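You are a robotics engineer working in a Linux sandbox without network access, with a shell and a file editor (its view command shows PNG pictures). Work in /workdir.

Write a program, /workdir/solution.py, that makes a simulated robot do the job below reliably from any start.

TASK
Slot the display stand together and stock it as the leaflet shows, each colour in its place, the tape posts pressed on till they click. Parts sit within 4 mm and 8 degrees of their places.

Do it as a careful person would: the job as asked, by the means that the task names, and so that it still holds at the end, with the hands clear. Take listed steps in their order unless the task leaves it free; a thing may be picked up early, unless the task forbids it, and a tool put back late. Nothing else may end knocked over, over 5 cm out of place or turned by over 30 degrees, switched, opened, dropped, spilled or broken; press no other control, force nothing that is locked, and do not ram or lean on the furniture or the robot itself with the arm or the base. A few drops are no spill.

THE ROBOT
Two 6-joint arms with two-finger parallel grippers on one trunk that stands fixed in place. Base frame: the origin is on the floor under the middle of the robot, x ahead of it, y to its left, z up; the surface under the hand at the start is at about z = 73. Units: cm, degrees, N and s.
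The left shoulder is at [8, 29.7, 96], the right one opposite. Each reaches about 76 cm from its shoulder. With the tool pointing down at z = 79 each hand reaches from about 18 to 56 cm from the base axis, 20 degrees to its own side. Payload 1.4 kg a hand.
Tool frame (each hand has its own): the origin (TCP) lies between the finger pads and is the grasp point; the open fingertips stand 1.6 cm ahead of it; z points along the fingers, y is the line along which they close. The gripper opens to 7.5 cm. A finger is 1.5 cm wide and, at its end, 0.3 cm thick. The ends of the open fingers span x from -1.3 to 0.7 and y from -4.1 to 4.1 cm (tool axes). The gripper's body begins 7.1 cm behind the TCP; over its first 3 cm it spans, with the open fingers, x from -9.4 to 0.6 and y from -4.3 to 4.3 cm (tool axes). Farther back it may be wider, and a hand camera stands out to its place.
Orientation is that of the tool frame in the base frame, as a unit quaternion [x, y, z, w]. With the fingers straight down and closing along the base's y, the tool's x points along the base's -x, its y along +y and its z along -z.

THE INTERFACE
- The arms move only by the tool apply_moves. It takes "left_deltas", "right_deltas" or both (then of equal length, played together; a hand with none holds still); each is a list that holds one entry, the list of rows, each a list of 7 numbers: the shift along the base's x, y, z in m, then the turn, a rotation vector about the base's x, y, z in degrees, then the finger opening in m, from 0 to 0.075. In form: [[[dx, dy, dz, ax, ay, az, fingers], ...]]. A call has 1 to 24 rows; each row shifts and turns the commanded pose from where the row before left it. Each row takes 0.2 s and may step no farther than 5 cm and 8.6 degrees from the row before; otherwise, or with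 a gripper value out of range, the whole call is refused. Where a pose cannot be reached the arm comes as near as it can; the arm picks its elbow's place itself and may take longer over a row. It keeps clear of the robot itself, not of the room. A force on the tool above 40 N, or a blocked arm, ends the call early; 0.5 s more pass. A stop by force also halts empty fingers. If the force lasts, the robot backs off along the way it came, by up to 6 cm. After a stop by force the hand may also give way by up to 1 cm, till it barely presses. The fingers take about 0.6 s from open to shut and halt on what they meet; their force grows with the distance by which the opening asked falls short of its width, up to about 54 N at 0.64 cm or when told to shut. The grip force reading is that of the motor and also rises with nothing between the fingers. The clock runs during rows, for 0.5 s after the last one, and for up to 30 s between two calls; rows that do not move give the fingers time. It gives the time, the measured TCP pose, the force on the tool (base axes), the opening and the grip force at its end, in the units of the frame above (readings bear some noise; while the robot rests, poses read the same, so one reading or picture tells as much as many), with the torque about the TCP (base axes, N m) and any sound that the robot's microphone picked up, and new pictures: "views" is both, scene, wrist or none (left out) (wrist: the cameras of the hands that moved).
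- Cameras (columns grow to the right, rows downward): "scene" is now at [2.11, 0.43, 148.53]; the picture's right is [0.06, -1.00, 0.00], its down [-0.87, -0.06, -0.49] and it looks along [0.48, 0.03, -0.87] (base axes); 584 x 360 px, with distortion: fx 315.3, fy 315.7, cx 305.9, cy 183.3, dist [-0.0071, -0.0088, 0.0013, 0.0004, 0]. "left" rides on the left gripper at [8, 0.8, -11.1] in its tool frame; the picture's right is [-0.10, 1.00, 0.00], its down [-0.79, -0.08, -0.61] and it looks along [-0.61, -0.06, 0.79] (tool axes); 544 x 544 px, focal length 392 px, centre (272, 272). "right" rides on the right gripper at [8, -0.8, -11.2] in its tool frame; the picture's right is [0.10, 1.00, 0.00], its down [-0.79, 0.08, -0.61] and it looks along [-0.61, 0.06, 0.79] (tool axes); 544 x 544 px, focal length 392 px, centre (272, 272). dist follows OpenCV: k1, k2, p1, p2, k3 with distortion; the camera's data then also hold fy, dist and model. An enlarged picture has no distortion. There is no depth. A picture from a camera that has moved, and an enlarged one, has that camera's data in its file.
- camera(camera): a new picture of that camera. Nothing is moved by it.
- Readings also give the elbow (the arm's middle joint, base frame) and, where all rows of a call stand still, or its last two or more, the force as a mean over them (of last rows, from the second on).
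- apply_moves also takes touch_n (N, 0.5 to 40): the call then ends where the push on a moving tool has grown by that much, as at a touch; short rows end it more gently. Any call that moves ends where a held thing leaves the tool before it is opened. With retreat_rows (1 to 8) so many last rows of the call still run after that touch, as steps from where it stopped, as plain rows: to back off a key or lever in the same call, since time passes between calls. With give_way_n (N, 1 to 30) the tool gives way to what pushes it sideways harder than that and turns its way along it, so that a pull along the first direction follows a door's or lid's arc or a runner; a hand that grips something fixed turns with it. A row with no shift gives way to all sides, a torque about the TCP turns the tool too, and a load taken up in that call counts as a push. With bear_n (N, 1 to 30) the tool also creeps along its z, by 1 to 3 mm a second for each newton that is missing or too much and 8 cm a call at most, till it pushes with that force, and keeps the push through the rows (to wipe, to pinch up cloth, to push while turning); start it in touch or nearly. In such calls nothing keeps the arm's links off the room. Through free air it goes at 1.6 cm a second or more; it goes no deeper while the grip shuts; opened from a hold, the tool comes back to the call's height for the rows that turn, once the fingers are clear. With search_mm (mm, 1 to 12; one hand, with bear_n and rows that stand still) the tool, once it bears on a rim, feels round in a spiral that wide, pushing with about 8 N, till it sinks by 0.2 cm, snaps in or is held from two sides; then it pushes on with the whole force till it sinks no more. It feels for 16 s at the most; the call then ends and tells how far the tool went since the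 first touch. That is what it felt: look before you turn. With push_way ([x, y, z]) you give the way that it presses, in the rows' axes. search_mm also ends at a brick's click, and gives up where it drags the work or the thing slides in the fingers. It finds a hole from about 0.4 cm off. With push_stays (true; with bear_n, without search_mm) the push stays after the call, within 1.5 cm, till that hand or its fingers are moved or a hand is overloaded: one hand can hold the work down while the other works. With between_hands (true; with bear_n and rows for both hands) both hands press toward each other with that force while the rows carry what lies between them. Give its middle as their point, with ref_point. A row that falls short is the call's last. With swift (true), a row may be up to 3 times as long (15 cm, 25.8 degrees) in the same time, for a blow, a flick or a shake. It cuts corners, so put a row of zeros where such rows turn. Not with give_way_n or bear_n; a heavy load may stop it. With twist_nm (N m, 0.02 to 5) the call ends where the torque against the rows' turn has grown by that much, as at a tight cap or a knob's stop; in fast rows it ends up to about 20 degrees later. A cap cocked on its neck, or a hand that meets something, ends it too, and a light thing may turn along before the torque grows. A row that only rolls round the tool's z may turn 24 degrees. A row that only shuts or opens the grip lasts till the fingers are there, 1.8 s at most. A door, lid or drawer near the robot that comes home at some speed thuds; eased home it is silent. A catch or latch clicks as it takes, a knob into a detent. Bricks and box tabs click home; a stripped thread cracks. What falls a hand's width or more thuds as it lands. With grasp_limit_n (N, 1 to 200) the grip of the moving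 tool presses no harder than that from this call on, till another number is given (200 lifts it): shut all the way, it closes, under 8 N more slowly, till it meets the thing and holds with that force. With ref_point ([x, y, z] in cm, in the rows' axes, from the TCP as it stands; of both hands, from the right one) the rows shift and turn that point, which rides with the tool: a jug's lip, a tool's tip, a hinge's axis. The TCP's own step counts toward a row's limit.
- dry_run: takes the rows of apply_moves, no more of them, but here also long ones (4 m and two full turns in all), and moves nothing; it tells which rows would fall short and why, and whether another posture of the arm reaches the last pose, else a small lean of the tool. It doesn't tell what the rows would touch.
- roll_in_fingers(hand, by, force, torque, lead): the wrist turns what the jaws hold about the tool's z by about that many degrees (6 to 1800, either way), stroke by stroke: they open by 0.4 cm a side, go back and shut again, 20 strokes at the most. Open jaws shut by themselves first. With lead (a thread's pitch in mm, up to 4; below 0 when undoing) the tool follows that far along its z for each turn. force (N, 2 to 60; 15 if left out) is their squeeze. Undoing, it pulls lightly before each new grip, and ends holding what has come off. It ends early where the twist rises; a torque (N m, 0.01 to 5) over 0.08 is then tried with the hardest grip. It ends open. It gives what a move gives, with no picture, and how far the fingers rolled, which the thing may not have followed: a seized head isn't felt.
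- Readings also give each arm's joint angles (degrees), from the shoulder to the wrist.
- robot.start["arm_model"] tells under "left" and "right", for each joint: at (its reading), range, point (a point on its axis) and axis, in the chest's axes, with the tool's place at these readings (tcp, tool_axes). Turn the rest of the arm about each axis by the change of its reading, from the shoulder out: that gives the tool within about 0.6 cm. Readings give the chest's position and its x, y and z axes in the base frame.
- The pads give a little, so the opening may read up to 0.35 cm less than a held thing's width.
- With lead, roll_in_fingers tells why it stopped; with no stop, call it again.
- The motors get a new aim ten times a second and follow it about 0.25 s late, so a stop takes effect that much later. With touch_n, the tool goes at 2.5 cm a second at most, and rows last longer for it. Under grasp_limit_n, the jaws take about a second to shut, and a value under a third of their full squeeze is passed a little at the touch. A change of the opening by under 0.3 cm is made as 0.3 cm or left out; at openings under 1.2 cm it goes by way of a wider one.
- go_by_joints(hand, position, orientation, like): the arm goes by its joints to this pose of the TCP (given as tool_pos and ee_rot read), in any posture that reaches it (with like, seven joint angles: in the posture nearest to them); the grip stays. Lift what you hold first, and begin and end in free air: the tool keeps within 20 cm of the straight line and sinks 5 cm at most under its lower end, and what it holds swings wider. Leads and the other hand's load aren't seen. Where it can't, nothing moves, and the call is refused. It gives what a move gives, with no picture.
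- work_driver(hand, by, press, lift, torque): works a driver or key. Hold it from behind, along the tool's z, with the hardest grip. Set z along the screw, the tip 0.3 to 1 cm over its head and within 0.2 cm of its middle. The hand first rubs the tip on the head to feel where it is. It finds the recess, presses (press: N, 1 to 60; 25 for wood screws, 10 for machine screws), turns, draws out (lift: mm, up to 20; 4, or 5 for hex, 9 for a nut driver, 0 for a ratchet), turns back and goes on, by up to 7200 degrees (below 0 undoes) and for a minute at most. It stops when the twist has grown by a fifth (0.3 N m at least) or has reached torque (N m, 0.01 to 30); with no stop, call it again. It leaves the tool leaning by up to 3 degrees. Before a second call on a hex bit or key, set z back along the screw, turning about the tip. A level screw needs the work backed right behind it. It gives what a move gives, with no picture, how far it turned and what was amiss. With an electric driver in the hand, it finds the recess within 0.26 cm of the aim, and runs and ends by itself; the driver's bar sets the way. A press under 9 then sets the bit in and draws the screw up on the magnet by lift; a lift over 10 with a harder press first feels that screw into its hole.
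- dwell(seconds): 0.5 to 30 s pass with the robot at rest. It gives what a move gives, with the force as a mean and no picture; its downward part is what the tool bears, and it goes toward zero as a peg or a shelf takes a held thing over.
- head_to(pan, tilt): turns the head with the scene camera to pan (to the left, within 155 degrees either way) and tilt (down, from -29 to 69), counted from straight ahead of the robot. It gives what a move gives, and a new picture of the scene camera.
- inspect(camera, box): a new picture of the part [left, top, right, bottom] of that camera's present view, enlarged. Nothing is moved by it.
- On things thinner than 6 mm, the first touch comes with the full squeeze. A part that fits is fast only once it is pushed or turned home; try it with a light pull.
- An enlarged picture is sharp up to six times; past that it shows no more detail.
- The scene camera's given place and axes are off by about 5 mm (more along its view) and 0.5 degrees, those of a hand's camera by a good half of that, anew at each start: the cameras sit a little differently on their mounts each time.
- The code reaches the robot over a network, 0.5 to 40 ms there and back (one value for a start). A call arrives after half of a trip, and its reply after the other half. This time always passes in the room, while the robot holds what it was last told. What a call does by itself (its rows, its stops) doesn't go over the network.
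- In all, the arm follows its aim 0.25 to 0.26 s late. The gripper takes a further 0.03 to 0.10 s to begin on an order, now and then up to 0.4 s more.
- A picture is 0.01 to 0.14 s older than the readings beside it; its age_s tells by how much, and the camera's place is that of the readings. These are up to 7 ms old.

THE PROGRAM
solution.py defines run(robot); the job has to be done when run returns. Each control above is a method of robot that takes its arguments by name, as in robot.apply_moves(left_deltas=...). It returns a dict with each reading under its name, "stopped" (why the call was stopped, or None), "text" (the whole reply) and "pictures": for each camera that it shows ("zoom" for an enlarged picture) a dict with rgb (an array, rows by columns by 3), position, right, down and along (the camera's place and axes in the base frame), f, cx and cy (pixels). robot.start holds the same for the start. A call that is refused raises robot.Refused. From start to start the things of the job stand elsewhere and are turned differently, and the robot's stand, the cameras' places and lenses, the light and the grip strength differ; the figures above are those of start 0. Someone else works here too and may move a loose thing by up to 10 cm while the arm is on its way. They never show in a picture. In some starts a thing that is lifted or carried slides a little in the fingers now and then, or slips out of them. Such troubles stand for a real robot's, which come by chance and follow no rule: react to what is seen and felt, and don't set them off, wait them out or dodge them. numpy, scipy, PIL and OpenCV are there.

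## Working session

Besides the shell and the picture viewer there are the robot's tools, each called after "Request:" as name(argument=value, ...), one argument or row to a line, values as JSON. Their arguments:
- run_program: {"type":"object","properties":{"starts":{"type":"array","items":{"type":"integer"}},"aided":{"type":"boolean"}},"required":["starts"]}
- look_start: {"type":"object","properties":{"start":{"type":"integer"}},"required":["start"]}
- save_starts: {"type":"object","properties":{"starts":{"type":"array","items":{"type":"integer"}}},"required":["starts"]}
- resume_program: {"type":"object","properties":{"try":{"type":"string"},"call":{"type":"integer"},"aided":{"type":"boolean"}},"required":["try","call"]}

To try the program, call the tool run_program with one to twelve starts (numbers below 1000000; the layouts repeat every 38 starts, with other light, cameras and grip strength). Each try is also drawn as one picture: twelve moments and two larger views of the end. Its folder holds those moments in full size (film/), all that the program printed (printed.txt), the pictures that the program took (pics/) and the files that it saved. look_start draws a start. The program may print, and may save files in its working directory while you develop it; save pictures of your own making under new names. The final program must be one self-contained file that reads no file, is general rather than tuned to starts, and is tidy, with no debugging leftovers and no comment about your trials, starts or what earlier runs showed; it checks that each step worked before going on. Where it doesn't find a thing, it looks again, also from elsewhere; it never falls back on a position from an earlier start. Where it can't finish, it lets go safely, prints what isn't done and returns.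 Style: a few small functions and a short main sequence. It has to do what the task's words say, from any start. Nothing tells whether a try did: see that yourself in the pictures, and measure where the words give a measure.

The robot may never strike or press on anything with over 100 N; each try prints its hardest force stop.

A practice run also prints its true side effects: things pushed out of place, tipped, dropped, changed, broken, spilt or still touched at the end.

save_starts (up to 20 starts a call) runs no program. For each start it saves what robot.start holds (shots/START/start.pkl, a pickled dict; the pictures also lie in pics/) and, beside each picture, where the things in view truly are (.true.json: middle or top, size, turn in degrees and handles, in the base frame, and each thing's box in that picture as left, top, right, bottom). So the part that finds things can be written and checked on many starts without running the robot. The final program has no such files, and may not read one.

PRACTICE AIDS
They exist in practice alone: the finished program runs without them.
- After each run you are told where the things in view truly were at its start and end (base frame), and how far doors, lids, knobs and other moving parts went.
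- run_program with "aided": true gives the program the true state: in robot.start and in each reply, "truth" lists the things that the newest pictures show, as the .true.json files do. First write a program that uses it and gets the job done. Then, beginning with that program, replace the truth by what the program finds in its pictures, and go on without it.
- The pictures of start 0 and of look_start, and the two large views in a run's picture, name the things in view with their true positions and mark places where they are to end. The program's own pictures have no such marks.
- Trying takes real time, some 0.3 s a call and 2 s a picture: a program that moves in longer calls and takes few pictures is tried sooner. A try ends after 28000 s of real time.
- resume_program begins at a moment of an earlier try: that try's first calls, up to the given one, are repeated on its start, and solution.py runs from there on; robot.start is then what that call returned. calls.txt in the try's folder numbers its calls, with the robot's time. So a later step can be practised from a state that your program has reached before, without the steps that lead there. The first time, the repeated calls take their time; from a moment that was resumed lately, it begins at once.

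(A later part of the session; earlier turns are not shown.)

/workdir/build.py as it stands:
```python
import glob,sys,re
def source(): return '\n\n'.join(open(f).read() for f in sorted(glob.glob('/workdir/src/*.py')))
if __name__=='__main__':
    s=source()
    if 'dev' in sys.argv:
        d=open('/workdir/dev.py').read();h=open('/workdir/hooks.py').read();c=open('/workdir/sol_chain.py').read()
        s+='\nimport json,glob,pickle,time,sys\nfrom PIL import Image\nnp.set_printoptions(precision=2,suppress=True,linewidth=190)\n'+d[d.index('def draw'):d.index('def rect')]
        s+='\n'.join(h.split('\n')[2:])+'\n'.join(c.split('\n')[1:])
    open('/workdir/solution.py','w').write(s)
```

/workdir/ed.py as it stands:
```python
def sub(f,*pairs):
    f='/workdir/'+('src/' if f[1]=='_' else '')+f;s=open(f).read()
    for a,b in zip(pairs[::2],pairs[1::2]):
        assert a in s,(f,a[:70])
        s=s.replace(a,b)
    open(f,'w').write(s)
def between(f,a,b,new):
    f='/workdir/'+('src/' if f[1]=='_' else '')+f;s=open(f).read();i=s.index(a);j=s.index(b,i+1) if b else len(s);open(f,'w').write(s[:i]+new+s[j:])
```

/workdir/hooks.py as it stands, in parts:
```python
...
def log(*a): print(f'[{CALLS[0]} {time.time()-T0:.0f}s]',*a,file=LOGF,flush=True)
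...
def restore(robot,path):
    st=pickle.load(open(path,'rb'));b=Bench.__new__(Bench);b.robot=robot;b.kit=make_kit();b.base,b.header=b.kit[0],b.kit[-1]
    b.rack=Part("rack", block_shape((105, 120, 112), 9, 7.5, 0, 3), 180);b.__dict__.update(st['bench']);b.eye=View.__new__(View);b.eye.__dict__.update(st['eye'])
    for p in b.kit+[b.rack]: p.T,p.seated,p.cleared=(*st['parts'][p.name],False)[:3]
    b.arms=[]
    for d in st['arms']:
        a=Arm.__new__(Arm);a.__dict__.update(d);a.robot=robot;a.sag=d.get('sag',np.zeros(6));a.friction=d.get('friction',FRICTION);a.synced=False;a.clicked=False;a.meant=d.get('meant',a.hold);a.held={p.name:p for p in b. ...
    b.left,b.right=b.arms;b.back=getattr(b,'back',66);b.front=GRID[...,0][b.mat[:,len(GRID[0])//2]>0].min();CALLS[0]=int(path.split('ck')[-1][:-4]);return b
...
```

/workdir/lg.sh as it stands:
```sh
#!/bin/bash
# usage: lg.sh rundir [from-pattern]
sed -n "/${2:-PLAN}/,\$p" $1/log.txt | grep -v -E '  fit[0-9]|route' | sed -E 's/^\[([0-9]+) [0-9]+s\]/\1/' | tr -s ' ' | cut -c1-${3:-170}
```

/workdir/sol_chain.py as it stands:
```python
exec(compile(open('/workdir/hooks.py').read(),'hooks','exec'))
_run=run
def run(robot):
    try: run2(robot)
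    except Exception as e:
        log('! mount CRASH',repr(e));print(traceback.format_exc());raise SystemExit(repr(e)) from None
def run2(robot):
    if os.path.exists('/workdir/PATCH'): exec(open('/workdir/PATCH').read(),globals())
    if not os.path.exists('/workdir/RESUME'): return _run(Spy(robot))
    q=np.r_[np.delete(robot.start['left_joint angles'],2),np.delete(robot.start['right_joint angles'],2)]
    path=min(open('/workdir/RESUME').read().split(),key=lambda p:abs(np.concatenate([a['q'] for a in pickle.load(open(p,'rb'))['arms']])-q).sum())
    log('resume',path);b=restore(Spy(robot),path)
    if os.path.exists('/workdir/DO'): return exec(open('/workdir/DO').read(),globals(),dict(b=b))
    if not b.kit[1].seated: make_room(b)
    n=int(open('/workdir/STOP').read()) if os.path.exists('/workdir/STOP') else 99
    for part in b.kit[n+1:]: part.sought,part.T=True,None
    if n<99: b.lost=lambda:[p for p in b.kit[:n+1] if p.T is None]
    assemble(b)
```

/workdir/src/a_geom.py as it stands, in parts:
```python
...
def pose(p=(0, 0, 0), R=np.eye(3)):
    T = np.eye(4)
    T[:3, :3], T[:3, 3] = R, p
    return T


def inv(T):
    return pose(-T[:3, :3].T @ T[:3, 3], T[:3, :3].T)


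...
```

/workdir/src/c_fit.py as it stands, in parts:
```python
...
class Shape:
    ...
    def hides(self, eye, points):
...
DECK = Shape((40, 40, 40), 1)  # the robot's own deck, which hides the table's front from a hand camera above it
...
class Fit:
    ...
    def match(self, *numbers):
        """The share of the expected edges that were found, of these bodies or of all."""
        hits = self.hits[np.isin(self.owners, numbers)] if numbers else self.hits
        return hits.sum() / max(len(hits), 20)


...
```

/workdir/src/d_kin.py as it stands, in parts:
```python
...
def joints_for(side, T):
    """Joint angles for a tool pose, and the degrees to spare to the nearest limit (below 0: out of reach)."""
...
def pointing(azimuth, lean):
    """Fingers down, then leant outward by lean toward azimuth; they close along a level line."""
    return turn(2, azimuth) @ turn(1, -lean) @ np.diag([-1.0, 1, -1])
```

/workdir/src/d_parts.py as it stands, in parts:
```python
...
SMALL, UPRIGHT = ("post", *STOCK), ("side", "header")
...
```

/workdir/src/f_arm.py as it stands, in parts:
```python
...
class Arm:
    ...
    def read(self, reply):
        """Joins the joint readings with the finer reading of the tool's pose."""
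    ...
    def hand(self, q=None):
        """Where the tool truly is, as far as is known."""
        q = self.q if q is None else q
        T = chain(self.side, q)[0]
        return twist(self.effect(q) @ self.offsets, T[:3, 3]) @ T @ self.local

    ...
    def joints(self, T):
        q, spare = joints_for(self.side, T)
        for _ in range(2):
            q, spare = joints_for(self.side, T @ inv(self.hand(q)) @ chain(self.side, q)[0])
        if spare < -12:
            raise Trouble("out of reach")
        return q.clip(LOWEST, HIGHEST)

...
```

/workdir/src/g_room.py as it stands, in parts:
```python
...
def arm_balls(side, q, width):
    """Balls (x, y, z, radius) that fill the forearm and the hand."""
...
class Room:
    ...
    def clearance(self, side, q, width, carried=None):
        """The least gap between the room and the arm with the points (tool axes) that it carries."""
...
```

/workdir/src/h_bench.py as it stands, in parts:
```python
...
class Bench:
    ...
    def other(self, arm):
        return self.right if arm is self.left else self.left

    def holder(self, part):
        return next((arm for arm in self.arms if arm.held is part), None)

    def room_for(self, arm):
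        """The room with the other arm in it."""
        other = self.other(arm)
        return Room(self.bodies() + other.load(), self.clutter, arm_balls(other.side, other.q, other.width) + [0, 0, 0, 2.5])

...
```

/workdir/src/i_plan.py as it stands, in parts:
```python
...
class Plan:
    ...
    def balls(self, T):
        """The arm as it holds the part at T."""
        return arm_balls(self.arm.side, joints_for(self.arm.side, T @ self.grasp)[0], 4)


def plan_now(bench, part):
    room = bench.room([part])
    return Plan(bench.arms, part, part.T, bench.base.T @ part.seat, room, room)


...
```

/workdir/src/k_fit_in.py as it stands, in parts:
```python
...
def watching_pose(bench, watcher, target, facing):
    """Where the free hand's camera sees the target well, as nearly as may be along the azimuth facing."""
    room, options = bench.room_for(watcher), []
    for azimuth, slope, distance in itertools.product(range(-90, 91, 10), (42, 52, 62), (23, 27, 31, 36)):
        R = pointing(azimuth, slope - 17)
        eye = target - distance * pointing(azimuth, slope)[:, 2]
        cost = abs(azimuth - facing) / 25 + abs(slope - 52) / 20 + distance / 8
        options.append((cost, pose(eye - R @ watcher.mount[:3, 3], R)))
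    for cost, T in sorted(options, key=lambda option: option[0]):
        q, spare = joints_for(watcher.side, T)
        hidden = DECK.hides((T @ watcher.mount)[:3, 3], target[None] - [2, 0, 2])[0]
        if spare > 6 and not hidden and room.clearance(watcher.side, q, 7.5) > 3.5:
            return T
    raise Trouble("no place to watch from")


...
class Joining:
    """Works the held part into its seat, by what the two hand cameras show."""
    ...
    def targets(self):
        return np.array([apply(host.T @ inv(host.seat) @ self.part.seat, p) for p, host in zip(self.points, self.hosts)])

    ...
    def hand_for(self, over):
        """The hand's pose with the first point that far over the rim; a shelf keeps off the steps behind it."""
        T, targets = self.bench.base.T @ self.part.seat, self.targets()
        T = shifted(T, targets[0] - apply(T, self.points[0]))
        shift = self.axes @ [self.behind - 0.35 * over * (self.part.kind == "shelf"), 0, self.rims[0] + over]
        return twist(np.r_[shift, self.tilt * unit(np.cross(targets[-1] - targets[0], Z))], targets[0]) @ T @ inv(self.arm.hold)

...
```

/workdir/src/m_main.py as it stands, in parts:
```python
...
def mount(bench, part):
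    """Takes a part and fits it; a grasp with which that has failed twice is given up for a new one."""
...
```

```bash
cd /workdir && cat > t49.py <<'E'
exec(open('/workdir/t32.py').read().split("def topmap")[0])
b=restore(None,'/workdir/runs/058_start217/ck390.pkl')
arm,w=b.left,b.right
J=Joining(b,arm);T=J.hand_for(2);arm.q=arm.joints(T);print(T.round(2),arm.q)
target=J.targets().mean(0)+Z;print(target)
room=b.room_for(w)
from collections import Counter
for slopes,dists,dl in (((42,52,62),(23,27,31,36),(17,)),((32,42,52,62),(23,27,31,36,42,48),(17,)),((32,42,52,62),(23,27,31,36,42),(17,2,32))):
  C=Counter();ok=[]
  for az,sl,d,l in itertools.product(range(-90,91,10),slopes,dists,dl):
    R=pointing(az,sl-l);eye=target-d*pointing(az,sl)[:,2];T=pose(eye-R@w.mount[:3,3],R)
    q,spare=joints_for(w.side,T)
    if spare<=6: C['reach']+=1;continue
    if DECK.hides(eye,target[None]-[2,0,2])[0]: C['hid']+=1;continue
    c=room.clearance(w.side,q,7.5)
    if c<=3.5: C['clear']+=1;continue
    ok.append((az,sl,d,l,round(spare),round(c,1)))
  print(C,ok[:40])
E
python3 t49.py
```

```text
[[-0.54 -0.64  0.55 45.29]
 [-0.45  0.77  0.46 15.11]
 [-0.71  0.   -0.7  90.71]
 [ 0.    0.    0.    1.  ]] [ 32.15  21.83  99.32  39.99 133.74  65.69]
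[46.13 15.8  86.47]
Counter({'reach': 171, 'clear': 57}) []
Counter({'reach': 371, 'clear': 73}) [(40, 62, 48, 17, 40, np.float64(6.6)), (50, 52, 48, 17, 18, np.float64(4.6)), (50, 62, 48, 17, 42, np.float64(7.5)), (60, 52, 48, 17, 16, np.float64(6.2)), (60, 62, 42, 17, 49, np.float64(4.4)), (60, 62, 48, 17, 39, np.float64(9.4)), (70, 52, 48, 17, 9, np.float64(7.5)), (70, 62, 42, 17, 42, np.float64(5.6)), (70, 62, 48, 17, 32, np.float64(11.1)), (80, 62, 42, 17, 31, np.float64(7.0)), (80, 62, 48, 17, 19, np.float64(12.2)), (90, 62, 42, 17, 13, np.float64(8.4))]
Counter({'reach': 931, 'clear': 195}) [(40, 62, 42, 2, 44, np.float64(3.8)), (50, 62, 42, 2, 41, np.float64(5.0)), (60, 62, 42, 17, 49, np.float64(4.4)), (60, 62, 42, 2, 43, np.float64(5.2)), (70, 62, 42, 17, 42, np.float64(5.6)), (70, 62, 42, 2, 49, np.float64(5.9)), (70, 62, 42, 32, 31, np.float64(4.2)), (80, 52, 42, 2, 21, np.float64(4.1)), (80, 62, 42, 17, 31, np.float64(7.0)), (80, 62, 42, 2, 37, np.float64(6.9)), (80, 62, 42, 32, 22, np.float64(5.1)), (90, 62, 42, 17, 13, np.float64(8.4)), (90, 62, 42, 2, 19, np.float64(8.3)), (90, 62, 42, 32, 9, np.float64(6.4))]
```

```bash
cd /workdir && cat > t50.py <<'E'
exec(open('/workdir/t32.py').read().split("def topmap")[0])
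import sys
def options(b,w,target,facing,arm):
    room=b.room_for(w);balls=arm_balls(arm.side,arm.q,arm.width);out=[]
    for az,sl,d in itertools.product(range(-90,91,10),(42,52,62),(23,27,31,36,42,48)):
        R=pointing(az,sl-17);eye=target-d*pointing(az,sl)[:,2];T=pose(eye-R@w.mount[:3,3],R)
        q,spare=joints_for(w.side,T)
        if spare<=6 or DECK.hides(eye,target[None]-[2,0,2])[0] or room.clearance(w.side,q,7.5)<=3.5: continue
        ray=np.linspace(eye,target,30)[:-1];gap_=(cdist(ray,balls[:,:3])-balls[:,3]).min()
        out.append((abs(az-facing)/25+abs(sl-52)/20+d/8,az,sl,d,gap_))
    return sorted(out)
for run in sorted(glob.glob('/workdir/runs/058_start*'))[int(sys.argv[1])::2]:
    L=open(run+'/log.txt').read().split('\n');seen=set();line=''
    for l in L:
        m=re.match(r'\[(\d+) \d+s\] > mount (.*)',l)
        if m and os.path.exists(f'{run}/ck{m[1]}.pkl'):
            b=restore(None,f'{run}/ck{m[1]}.pkl');part=next(p for p in b.kit if p.name==m[2])
            if part.T is None or b.holder(part): continue
            plan=plan_now(b,part);arm=plan.arm;w=b.other(arm);arm.held=part;arm.hold=arm.meant=inv(plan.turn_goal@plan.grasp);arm.width=part.width
            J=Joining(b,arm);arm.local=np.eye(4)
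            try: arm.q=arm.joints(J.hand_for(2))
            except Trouble: continue
            facing=-(70 if part.kind=='side' else 60 if part.kind in SMALL else 15)*w.side
            o=options(b,w,J.targets().mean(0)+J.rims[0]*Z,facing,arm)
            z=arm.hand()[:3,2];az=np.degrees(np.arctan2(z[1],z[0]))
            if not o or o[0][4]<0 or o[0][3]>31:
                free=[x for x in o if x[4]>0]
                line+=f'\n  {part.name} {arm.name} az{az:.0f} w{plan.worth:.2f} n={len(o)} best={np.round(o[0],1) if o else None} free={np.round(free[0],1) if free else None}'
    print(run[-3:],line,flush=True)
E
sed -i '1a import re' t50.py; (python3 t50.py 0 > o1.txt 2>&1 & python3 t50.py 1 > o2.txt 2>&1; wait); cat o1.txt o2.txt
```

```text
217 
  white shelf right az100 w0.12 n=20 best=[  5.2 -10.   62.   36.    1.2] free=[  5.2 -10.   62.   36.    1.2]
  yellow shelf left az-80 w1.03 n=41 best=[ 5.6 30.  62.  36.   1.2] free=[ 5.6 30.  62.  36.   1.2]
  left post left az40 w0.36 n=12 best=[ 5.8 60.  62.  42.   2.6] free=[ 5.8 60.  62.  42.   2.6]
219 
  right side left az0 w0.91 n=32 best=[ 4.5 70.  52.  36.   5.4] free=[ 4.5 70.  52.  36.   5.4]
  left side left az-0 w0.78 n=38 best=[ 4.5 70.  52.  36.   6.5] free=[ 4.5 70.  52.  36.   6.5]
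  white shelf right az90 w1.01 n=59 best=[  4.7 -20.   52.   36.    0.3] free=[  4.7 -20.   52.   36.    0.3]
  pink shelf right az90 w1.00 n=57 best=[  4.7 -20.   52.   36.    0.3] free=[  4.7 -20.   52.   36.    0.3]
  yellow shelf right az90 w0.25 n=51 best=[  4.7 -20.   52.   36.    0.4] free=[  4.7 -20.   52.   36.    0.4]
  left post left az-15 w0.55 n=30 best=[ 4.5 60.  52.  36.   1.6] free=[ 4.5 60.  52.  36.   1.6]
  middle post right az30 w0.52 n=27 best=[  4.5 -60.   52.   36.    0.9] free=[  4.5 -60.   52.   36.    0.9]
  right post right az0 w0.50 n=21 best=[  5.  -60.   62.   36.    1.1] free=[  5.  -60.   62.   36.    1.1]
  teal roll left az-15 w0.18 n=27 best=[ 4.5 60.  52.  36.   1. ] free=[ 4.5 60.  52.  36.   1. ]
  gold jar left az30 w1.03 n=22 best=[ 5.2 60.  52.  42.   2.4] free=[ 5.2 60.  52.  42.   2.4]
  green jar right az30 w1.02 n=36 best=[  4.5 -60.   52.   36.    1.4] free=[  4.5 -60.   52.   36.    1.4]
  blue jar left az15 w0.96 n=18 best=[ 5.2 60.  52.  42.   2.2] free=[ 5.2 60.  52.  42.   2.2]
  orange stamp left az0 w0.49 n=49 best=[ 4.5 60.  52.  36.   1.5] free=[ 4.5 60.  52.  36.   1.5]
  black stamp left az0 w0.50 n=46 best=[ 4.5 60.  52.  36.   1.5] free=[ 4.5 60.  52.  36.   1.5]
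  teal stamp left az0 w0.48 n=42 best=[ 4.5 60.  52.  36.   1.5] free=[ 4.5 60.  52.  36.   1.5]
221 
  right side left az-0 w1.00 n=21 best=[ 5.  70.  62.  36.   5.8] free=[ 5.  70.  62.  36.   5.8]
  left side left az-0 w0.99 n=35 best=[ 5.  70.  62.  36.   5.8] free=[ 5.  70.  62.  36.   5.8]
  white shelf right az90 w1.10 n=35 best=[  5.1 -30.   52.   36.    1.3] free=[  5.1 -30.   52.   36.    1.3]
  pink shelf right az90 w1.10 n=33 best=[  5.2 -20.   62.   36.    1. ] free=[  5.2 -20.   62.   36.    1. ]
  yellow shelf right az90 w1.05 n=36 best=[  5.2 -20.   62.   36.    1.1] free=[  5.2 -20.   62.   36.    1.1]
  yellow shelf right az90 w1.05 n=36 best=[  5.2 -20.   62.   36.    1. ] free=[  5.2 -20.   62.   36.    1. ]
  left post left az-90 w0.66 n=35 best=[ 4.5 60.  52.  36.   1.7] free=[ 4.5 60.  52.  36.   1.7]
  right post right az-0 w0.61 n=26 best=[  5.  -60.   62.   36.    1.7] free=[  5.  -60.   62.   36.    1.7]
  pink roll right az15 w0.33 n=24 best=[  4.9 -70.   52.   36.    0.7] free=[  4.9 -70.   52.   36.    0.7]
  purple roll right az90 w0.36 n=28 best=[  4.9 -70.   52.   36.    2.2] free=[  4.9 -70.   52.   36.    2.2]
  red jar left az-0 w1.09 n=35 best=[ 4.9 70.  52.  36.   1.8] free=[ 4.9 70.  52.  36.   1.8]
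  gold jar left az30 w0.93 n=15 best=[ 5.2 60.  52.  42.   2.3] free=[ 5.2 60.  52.  42.   2.3]
  green jar left az-0 w0.78 n=27 best=[ 4.5 60.  52.  36.   1.8] free=[ 4.5 60.  52.  36.   1.8]
  orange stamp left az-0 w0.50 n=40 best=[ 4.5 60.  52.  36.   1.3] free=[ 4.5 60.  52.  36.   1.3]
223 
  right side left az3 w0.88 n=26 best=[ 4.5 70.  52.  36.   5.9] free=[ 4.5 70.  52.  36.   5.9]
  white shelf right az92 w1.11 n=43 best=[  5.2 -20.   62.   36.    1. ] free=[  5.2 -20.   62.   36.    1. ]
  pink shelf right az92 w1.10 n=39 best=[  5.6 -30.   62.   36.    1. ] free=[  5.6 -30.   62.   36.    1. ]
  left post left az2 w0.50 n=27 best=[ 4.9 70.  52.  36.   1.6] free=[ 4.9 70.  52.  36.   1.6]
  middle post right az17 w0.63 n=28 best=[  4.9 -70.   52.   36.    1. ] free=[  4.9 -70.   52.   36.    1. ]
  right post right az-28 w0.63 n=22 best=[  5.2 -60.   52.   42.    2. ] free=[  5.2 -60.   52.   42.    2. ]
  pink roll right az32 w0.34 n=28 best=[  4.5 -60.   52.   36.    0.8] free=[  4.5 -60.   52.   36.    0.8]
  purple roll right az2 w0.32 n=23 best=[  5.  -60.   62.   36.    2.2] free=[  5.  -60.   62.   36.    2.2]
  red jar right az17 w1.09 n=30 best=[  4.9 -70.   52.   36.    1.6] free=[  4.9 -70.   52.   36.    1.6]
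  teal stamp left az2 w0.41 n=18 best=[ 4.5 60.  52.  36.   2. ] free=[ 4.5 60.  52.  36.   2. ]
225 
  right side left az6 w1.02 n=26 best=[ 5.  70.  62.  36.   5.7] free=[ 5.  70.  62.  36.   5.7]
  white shelf right az96 w1.09 n=34 best=[  5.2 -20.   62.   36.    0.9] free=[  5.2 -20.   62.   36.    0.9]
  pink shelf right az96 w1.02 n=47 best=[  4.7 -20.   52.   36.    0.5] free=[  4.7 -20.   52.   36.    0.5]
  left post left az21 w0.46 n=16 best=[ 5.6 70.  52.  42.   0.8] free=[ 5.6 70.  52.  42.   0.8]
  right post right az21 w0.51 n=28 best=[  4.5 -60.   52.   36.    1.3] free=[  4.5 -60.   52.   36.    1.3]
  pink roll left az-9 w0.28 n=24 best=[ 4.9 70.  52.  36.   0.6] free=[ 4.9 70.  52.  36.   0.6]
  purple roll right az21 w0.25 n=25 best=[  4.5 -60.   52.   36.    0.8] free=[  4.5 -60.   52.   36.    0.8]
  red jar left az6 w1.07 n=41 best=[ 4.5 60.  52.  36.   1.9] free=[ 4.5 60.  52.  36.   1.9]
  gold jar left az36 w0.99 n=20 best=[ 5.8 60.  62.  42.   2.8] free=[ 5.8 60.  62.  42.   2.8]
  green jar left az36 w0.97 n=12 best=[ 5.8 60.  62.  42.   2.9] free=[ 5.8 60.  62.  42.   2.9]
  orange stamp left az6 w0.49 n=48 best=[ 4.5 60.  52.  36.   1.4] free=[ 4.5 60.  52.  36.   1.4]
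  black stamp left az6 w0.49 n=43 best=[ 4.5 60.  52.  36.   1.4] free=[ 4.5 60.  52.  36.   1.4]
  teal stamp left az6 w0.43 n=39 best=[ 4.5 60.  52.  36.   1.4] free=[ 4.5 60.  52.  36.   1.4]
218 
  right side left az5 w0.92 n=24 best=[ 4.9 80.  52.  36.   5.3] free=[ 4.9 80.  52.  36.   5.3]
  left side left az5 w0.98 n=35 best=[ 4.9 80.  52.  36.   5.3] free=[ 4.9 80.  52.  36.   5.3]
  white shelf right az95 w1.08 n=60 best=[  5.1 -30.   52.   36.    1.9] free=[  5.1 -30.   52.   36.    1.9]
  pink shelf right az95 w1.05 n=57 best=[  5.1 -30.   52.   36.    1.9] free=[  5.1 -30.   52.   36.    1.9]
  teal roll left az-10 w0.31 n=27 best=[ 4.5 60.  52.  36.   0.7] free=[ 4.5 60.  52.  36.   0.7]
  purple roll right az5 w0.27 n=22 best=[  4.9 -70.   52.   36.    0.5] free=[  4.9 -70.   52.   36.    0.5]
  blue jar left az5 w0.73 n=16 best=[ 5.  60.  62.  36.   2.8] free=[ 5.  60.  62.  36.   2.8]
220 
  right side right az-5 w1.06 n=32 best=[  5.  -70.   62.   36.    6.5] free=[  5.  -70.   62.   36.    6.5]
  white shelf right az85 w1.01 n=30 best=[  5.6 -30.   62.   36.    0.3] free=[  5.6 -30.   62.   36.    0.3]
  pink shelf right az85 w1.10 n=35 best=[  5.6 -30.   62.   36.    0.4] free=[  5.6 -30.   62.   36.    0.4]
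  yellow shelf right az85 w1.10 n=32 best=[  5.6 -30.   62.   36.    0.4] free=[  5.6 -30.   62.   36.    0.4]
  right post right az-35 w0.55 n=18 best=[  5.8 -60.   62.   42.    1.1] free=[  5.8 -60.   62.   42.    1.1]
  teal roll right az55 w0.31 n=25 best=[  5.  -60.   62.   36.    1.3] free=[  5.  -60.   62.   36.    1.3]
  pink roll right az85 w0.37 n=26 best=[  5. -60.  62.  36.   2.] free=[  5. -60.  62.  36.   2.]
  purple roll right az85 w0.32 n=26 best=[  5.  -60.   62.   36.    2.1] free=[  5.  -60.   62.   36.    2.1]
  gold jar right az-5 w0.88 n=24 best=[  5.  -60.   62.   36.    1.7] free=[  5.  -60.   62.   36.    1.7]
  green jar right az-5 w0.87 n=35 best=[  5.  -60.   62.   36.    1.7] free=[  5.  -60.   62.   36.    1.7]
  blue jar right az-5 w0.86 n=34 best=[  5.  -60.   62.   36.    1.8] free=[  5.  -60.   62.   36.    1.8]
  teal stamp right az-5 w0.45 n=35 best=[  5. -60.  62.  36.   1.] free=[  5. -60.  62.  36.   1.]
222 
  left side left az-1 w1.05 n=34 best=[ 5.  70.  62.  36.   5.9] free=[ 5.  70.  62.  36.   5.9]
  white shelf right az89 w1.10 n=47 best=[  5.2 -20.   62.   36.    0.7] free=[  5.2 -20.   62.   36.    0.7]
  pink shelf right az89 w1.09 n=43 best=[  5.2 -20.   62.   36.    0.9] free=[  5.2 -20.   62.   36.    0.9]
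  yellow shelf right az89 w1.06 n=40 best=[  5.2 -20.   62.   36.    0.9] free=[  5.2 -20.   62.   36.    0.9]
  left post left az14 w0.59 n=16 best=[ 5.  60.  62.  36.   1.6] free=[ 5.  60.  62.  36.   1.6]
  right post right az74 w0.70 n=32 best=[  4.9 -70.   52.   36.    1.7] free=[  4.9 -70.   52.   36.    1.7]
  teal roll right az59 w0.32 n=27 best=[  4.5 -60.   52.   36.    1. ] free=[  4.5 -60.   52.   36.    1. ]
  pink roll right az89 w0.35 n=28 best=[  4.9 -70.   52.   36.    2.4] free=[  4.9 -70.   52.   36.    2.4]
  purple roll right az89 w0.35 n=29 best=[  4.9 -70.   52.   36.    2.4] free=[  4.9 -70.   52.   36.    2.4]
  red jar left az-1 w1.10 n=29 best=[ 4.5 60.  52.  36.   1.6] free=[ 4.5 60.  52.  36.   1.6]
  gold jar left az14 w0.96 n=12 best=[ 5.2 60.  52.  42.   2. ] free=[ 5.2 60.  52.  42.   2. ]
  green jar right az-1 w0.83 n=39 best=[  4.5 -60.   52.   36.    1.6] free=[  4.5 -60.   52.   36.    1.6]
  orange stamp left az-1 w0.48 n=28 best=[ 4.5 60.  52.  36.   1. ] free=[ 4.5 60.  52.  36.   1. ]
  teal stamp left az-1 w0.42 n=15 best=[ 4.5 60.  52.  36.   1. ] free=[ 4.5 60.  52.  36.   1. ]
224 
  left side left az3 w0.94 n=34 best=[ 4.9 80.  52.  36.   5.1] free=[ 4.9 80.  52.  36.   5.1]
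  white shelf right az93 w1.07 n=49 best=[  5.2 -20.   62.   36.    1. ] free=[  5.2 -20.   62.   36.    1. ]
  pink shelf right az93 w1.05 n=44 best=[  5.2 -20.   62.   36.    1.1] free=[  5.2 -20.   62.   36.    1.1]
  yellow shelf right az93 w0.43 n=50 best=[  4.7 -20.   52.   36.    0.8] free=[  4.7 -20.   52.   36.    0.8]
  left post left az3 w0.58 n=26 best=[ 5.  60.  62.  36.   1.8] free=[ 5.  60.  62.  36.   1.8]
  middle post right az33 w0.60 n=32 best=[  4.5 -60.   52.   36.    1.8] free=[  4.5 -60.   52.   36.    1.8]
  right post right az-12 w0.61 n=21 best=[  5.2 -60.   52.   42.    2.5] free=[  5.2 -60.   52.   42.    2.5]
  teal roll left az-12 w0.32 n=29 best=[ 4.5 60.  52.  36.   0.8] free=[ 4.5 60.  52.  36.   0.8]
  pink roll right az33 w0.33 n=27 best=[  4.5 -60.   52.   36.    1.4] free=[  4.5 -60.   52.   36.    1.4]
  purple roll right az18 w0.33 n=24 best=[  4.9 -70.   52.   36.    1.7] free=[  4.9 -70.   52.   36.    1.7]
  red jar left az3 w1.09 n=39 best=[ 4.5 60.  52.  36.   2.3] free=[ 4.5 60.  52.  36.   2.3]
  gold jar left az18 w0.99 n=17 best=[ 5.2 60.  52.  42.   2.7] free=[ 5.2 60.  52.  42.   2.7]
  green jar right az33 w1.04 n=41 best=[  4.5 -60.   52.   36.    2.8] free=[  4.5 -60.   52.   36.    2.8]
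  blue jar right az33 w1.00 n=43 best=[  4.5 -60.   52.   36.    3.1] free=[  4.5 -60.   52.   36.    3.1]
  orange stamp right az3 w0.46 n=29 best=[  4.9 -70.   52.   36.    1.3] free=[  4.9 -70.   52.   36.    1.3]
  black stamp left az3 w0.47 n=39 best=[ 4.5 60.  52.  36.   1.7] free=[ 4.5 60.  52.  36.   1.7]
  teal stamp left az3 w0.43 n=31 best=[ 4.5 60.  52.  36.   1.7] free=[ 4.5 60.  52.  36.   1.7]
226 
  right side left az5 w0.90 n=24 best=[ 4.5 70.  52.  36.   5. ] free=[ 4.5 70.  52.  36.   5. ]
  white shelf right az95 w1.05 n=64 best=[  5.1 -30.   52.   36.    1.9] free=[  5.1 -30.   52.   36.    1.9]
  pink shelf right az95 w1.03 n=62 best=[  5.1 -30.   52.   36.    2. ] free=[  5.1 -30.   52.   36.    2. ]
  right post right az-10 w0.64 n=22 best=[  5.  -60.   62.   36.    1.3] free=[  5.  -60.   62.   36.    1.3]
  teal roll left az-10 w0.34 n=27 best=[ 4.5 60.  52.  36.   0.8] free=[ 4.5 60.  52.  36.   0.8]
  purple roll right az20 w0.34 n=27 best=[  4.5 -60.   52.   36.    0.7] free=[  4.5 -60.   52.   36.    0.7]
  gold jar left az20 w0.97 n=15 best=[ 5.2 60.  52.  42.   1.5] free=[ 5.2 60.  52.  42.   1.5]
  orange stamp left az5 w0.53 n=38 best=[ 4.5 60.  52.  36.   0.9] free=[ 4.5 60.  52.  36.   0.9]
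  black stamp left az5 w0.51 n=30 best=[ 4.5 60.  52.  36.   0.9] free=[ 4.5 60.  52.  36.   0.9]
  teal stamp left az5 w0.44 n=16 best=[ 4.9 70.  52.  36.   1.3] free=[ 4.9 70.  52.  36.   1.3]
```

```bash
cd /workdir && python3 - <<'E'
from ed import *
sub('k_fit_in.py','(42, 52, 62), (23, 27, 31, 36)):','(42, 52, 62, 70), (23, 27, 31, 36, 42, 48, 56)):')
E
bash lg.sh runs/058_start219 "mount blue jar" 200 | head -30; bash lg.sh runs/058_start220 "> draw_base" 200 | head -40;  grep -n "out of reach" runs/058_start2{19,20}/text.txt | cut -c1-400
```

```text
989 > mount blue jar
989 > pick blue jar
994 < reach 1 [-0.01 -0.01 -0.09 -0.05 0.27 -0.15]
996 < reach 2 [ 0.02 -0.06 -0.02 -0.07 0.06 -0.11]
998 < pick left worth 0.96 lean 50 width 2.66
998 > fit_in left
1006 < gauge 2 #194 m0.90 [[-0.01, 0.09, 2.45]] rot [ 0.9 1.1 -0.5] slid [-0. -0.1 1.1] pink shelf[0. 0.1 0.6]
1009 < aim 2 [[-0.01, -0.1, 1.06]]
1011 < gauge 2 #195 m0.93 [[-0.13, -0.02, 0.99]] rot [-0.4 0.5 0.1] slid [-0. -0. 1.9] pink shelf[ 0. -0. 0.2]
1012 < aim 1 [[0.09, -0.13, 1.18]]
1015 < gauge 2 #196 m0.93 [[-0.06, 0.04, 0.44]] rot [1.2 0.7 0.1] slid [-0. -0.1 1.9] pink shelf[0. 0. 0.2]
1016 < bear_down 1 F=0.0 [[-0.13, 0.02, -0.06]]
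1018 < gauge 2 #197 m0.93 [[-0.04, 0.06, 0.06]] rot [1.1 0.2 0.2] slid [ 0. -0.1 1.4] pink shelf[0. 0. 0.2]
1021 ! mount Trouble out of reach
1021 > back_off
1029 look 6s stock 0.12
1029 > mount blue jar
1031 look 2s stock 0.12
1031 > mount orange stamp
1031 > pick orange stamp
1036 < reach 2 [ 0.04 0.11 0.01 0.04 -0.02 0.1 ]
1037 < reach 1 [ 0.02 -0.08 -0.09 0.05 0.17 -0.16]
1039 < pick left worth 0.49 lean 15 width 2.92
1039 > fit_in left
1046 < gauge 2 #202 m0.96 [[0.22, 0.14, 2.29]] rot [ 1.3 -0.4 0.4] slid [-0. 0.3 -0.7] white shelf[0. 0.2 0.5]
1049 < aim 2 [[0.28, -0.24, 1.1]]
1051 < gauge 2 #203 m0.94 [[0.06, -0.29, 1.03]] rot [ 0. 0.1 -0.1] slid [-0. 0.3 -0.5] white shelf[0. 0.2 0.6]
1058 < aim 7 [[0.14, -0.11, 0.96]]
1061 < gauge 2 #204 m0.96 [[-0.04, 0.05, 0.18]] rot [ 0.1 0.7 -0. ] slid [-0. 0.3 -0.9] white shelf[0. 0.2 0.7]
1062 < bear_down 1 F=0.0 [[-0.03, 0.06, -0.02]]
228 > draw_base
228 > pinch_base
243 ! draw_base Trouble out of reach
243 > back_off
250 look 9s stock 0.00
250 > mount right side
250 > pick right side
255 < reach 1 [ 0.01 -0.1 0.06 0.2 0.02 0.09]
256 < reach 1 [-0. 0.08 -0.18 0.1 0.16 0.28]
258 < pick left worth 0.81 lean 65 width 0.54
258 > fit_in left
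267 < gauge 3 #49 m0.88 [[0.12, 0.24, 1.98], [0.08, -0.03, 2.59]] rot [ 0.7 -2.7 -1.1] slid [0.3 0.3 0.3] 
270 < aim 2 [[0.12, -0.41, 1.86], [0.1, -0.4, 2.49]]
273 < gauge 3 #50 m0.89 [[-0.07, -0.48, 1.93], [-0.08, -0.47, 2.55]] rot [-0.2 -2.6 0. ] slid [0.3 0.3 0.3] 
276 < aim 3 [[-0.01, -0.19, 1.75], [-0.02, -0.19, 2.32]]
280 < gauge 3 #51 m0.91 [[-0.06, 0.04, 1.19], [-0.07, 0.0, 1.64]] rot [ 0.6 -2. -0.1] slid [0.3 0.3 0.4] 
281 < bear_down 1 F=0.0 [[-0.12, 0.01, 0.69], [-0.12, -0.04, 0.39]]
284 < gauge 3 #52 m0.86 [[-0.06, 0.01, 0.7], [-0.07, 0.03, 0.41]] rot [0.5 1.2 0.1] slid [0.3 0.3 0.5] 
285 < bear_down 1 F=0.0 [[-0.06, -0.07, 0.03], [-0.06, -0.07, 0.06]]
288 < gauge 3 #53 m0.86 [[0.04, -0.06, 0.04], [0.04, -0.04, 0.07]] rot [-0. -0.1 0.1] slid [0.3 0.4 0.7] 
293 ! mount Trouble out of reach
293 > back_off
302 look 7s left side [ 0.1 -0.2 -0. ] header [ 0.1 -0.2 -0.1] stock 0.00
302 > mount right side
306 look 4s stock 0.00
306 > mount left side
306 > pick left side
311 < reach 1 [ 0.01 0.11 0.05 0.03 -0.02 0.11]
312 < reach 1 [ 0.12 0.05 -0.08 0.02 -0.28 0.33]
314 < pick left worth 1.06 lean 25 width 0.54
314 > fit_in left
322 < gauge 3 #58 m0.89 [[0.03, 0.21, 2.84], [0.02, 0.21, 3.41]] rot [ 0.4 -2.5 0. ] slid [-0. 0.2 -0.4] 
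325 < aim 2 [[0.17, -0.31, 1.7], [0.16, -0.28, 2.29]]
328 < gauge 3 #59 m0.87 [[0.01, -0.4, 1.72], [-0.0, -0.41, 2.33]] rot [-0.3 -2.6 -0.1] slid [-0. 0.2 -0.3] 
332 < aim 4 [[0.14, -0.21, 1.8], [0.13, -0.2, 2.4]]
336 < gauge 3 #60 m0.89 [[-0.04, 0.08, 1.17], [-0.04, 0.09, 1.55]] rot [ 0.6 -1.7 0.1] slid [-0. 0.2 -0.3] 
337 < bear_down 1 F=0.0 [[-0.16, 0.04, 0.18], [-0.17, 0.05, 0.01]]
340 < gauge 3 #61 m0.89 [[-0.08, 0.02, 0.16], [-0.08, 0.04, 0.07]] rot [0.8 0.3 0.1] slid [-0. 0.2 -0.4] 
350 look 10s stock 0.00
350 > mount white shelf
runs/058_start219/text.txt:15770:left hand out of reach, approached as far as the arm can: row 8 (row 8: the arm would meet the other arm; short by 0.3 cm and 0.0 degrees)
runs/058_start219/text.txt:15793:left hand out of reach, approached as far as the arm can: row 1 (row 1: the arm would meet the other arm; short by 1.5 cm and 1.0 degrees)
runs/058_start220/text.txt:3719:right hand out of reach, approached as far as the arm can: row 6 (row 6: the arm would meet the robot's body; short by 0.5 cm and 1.0 degrees)
runs/058_start220/text.txt:4459:left hand out of reach, approached as far as the arm can: row 6 (row 6: the arm would meet the robot's body; short by 0.5 cm and 0.0 degrees)
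```

```bash
cd /workdir && python3 build.py dev
```

```text
(no output)
```

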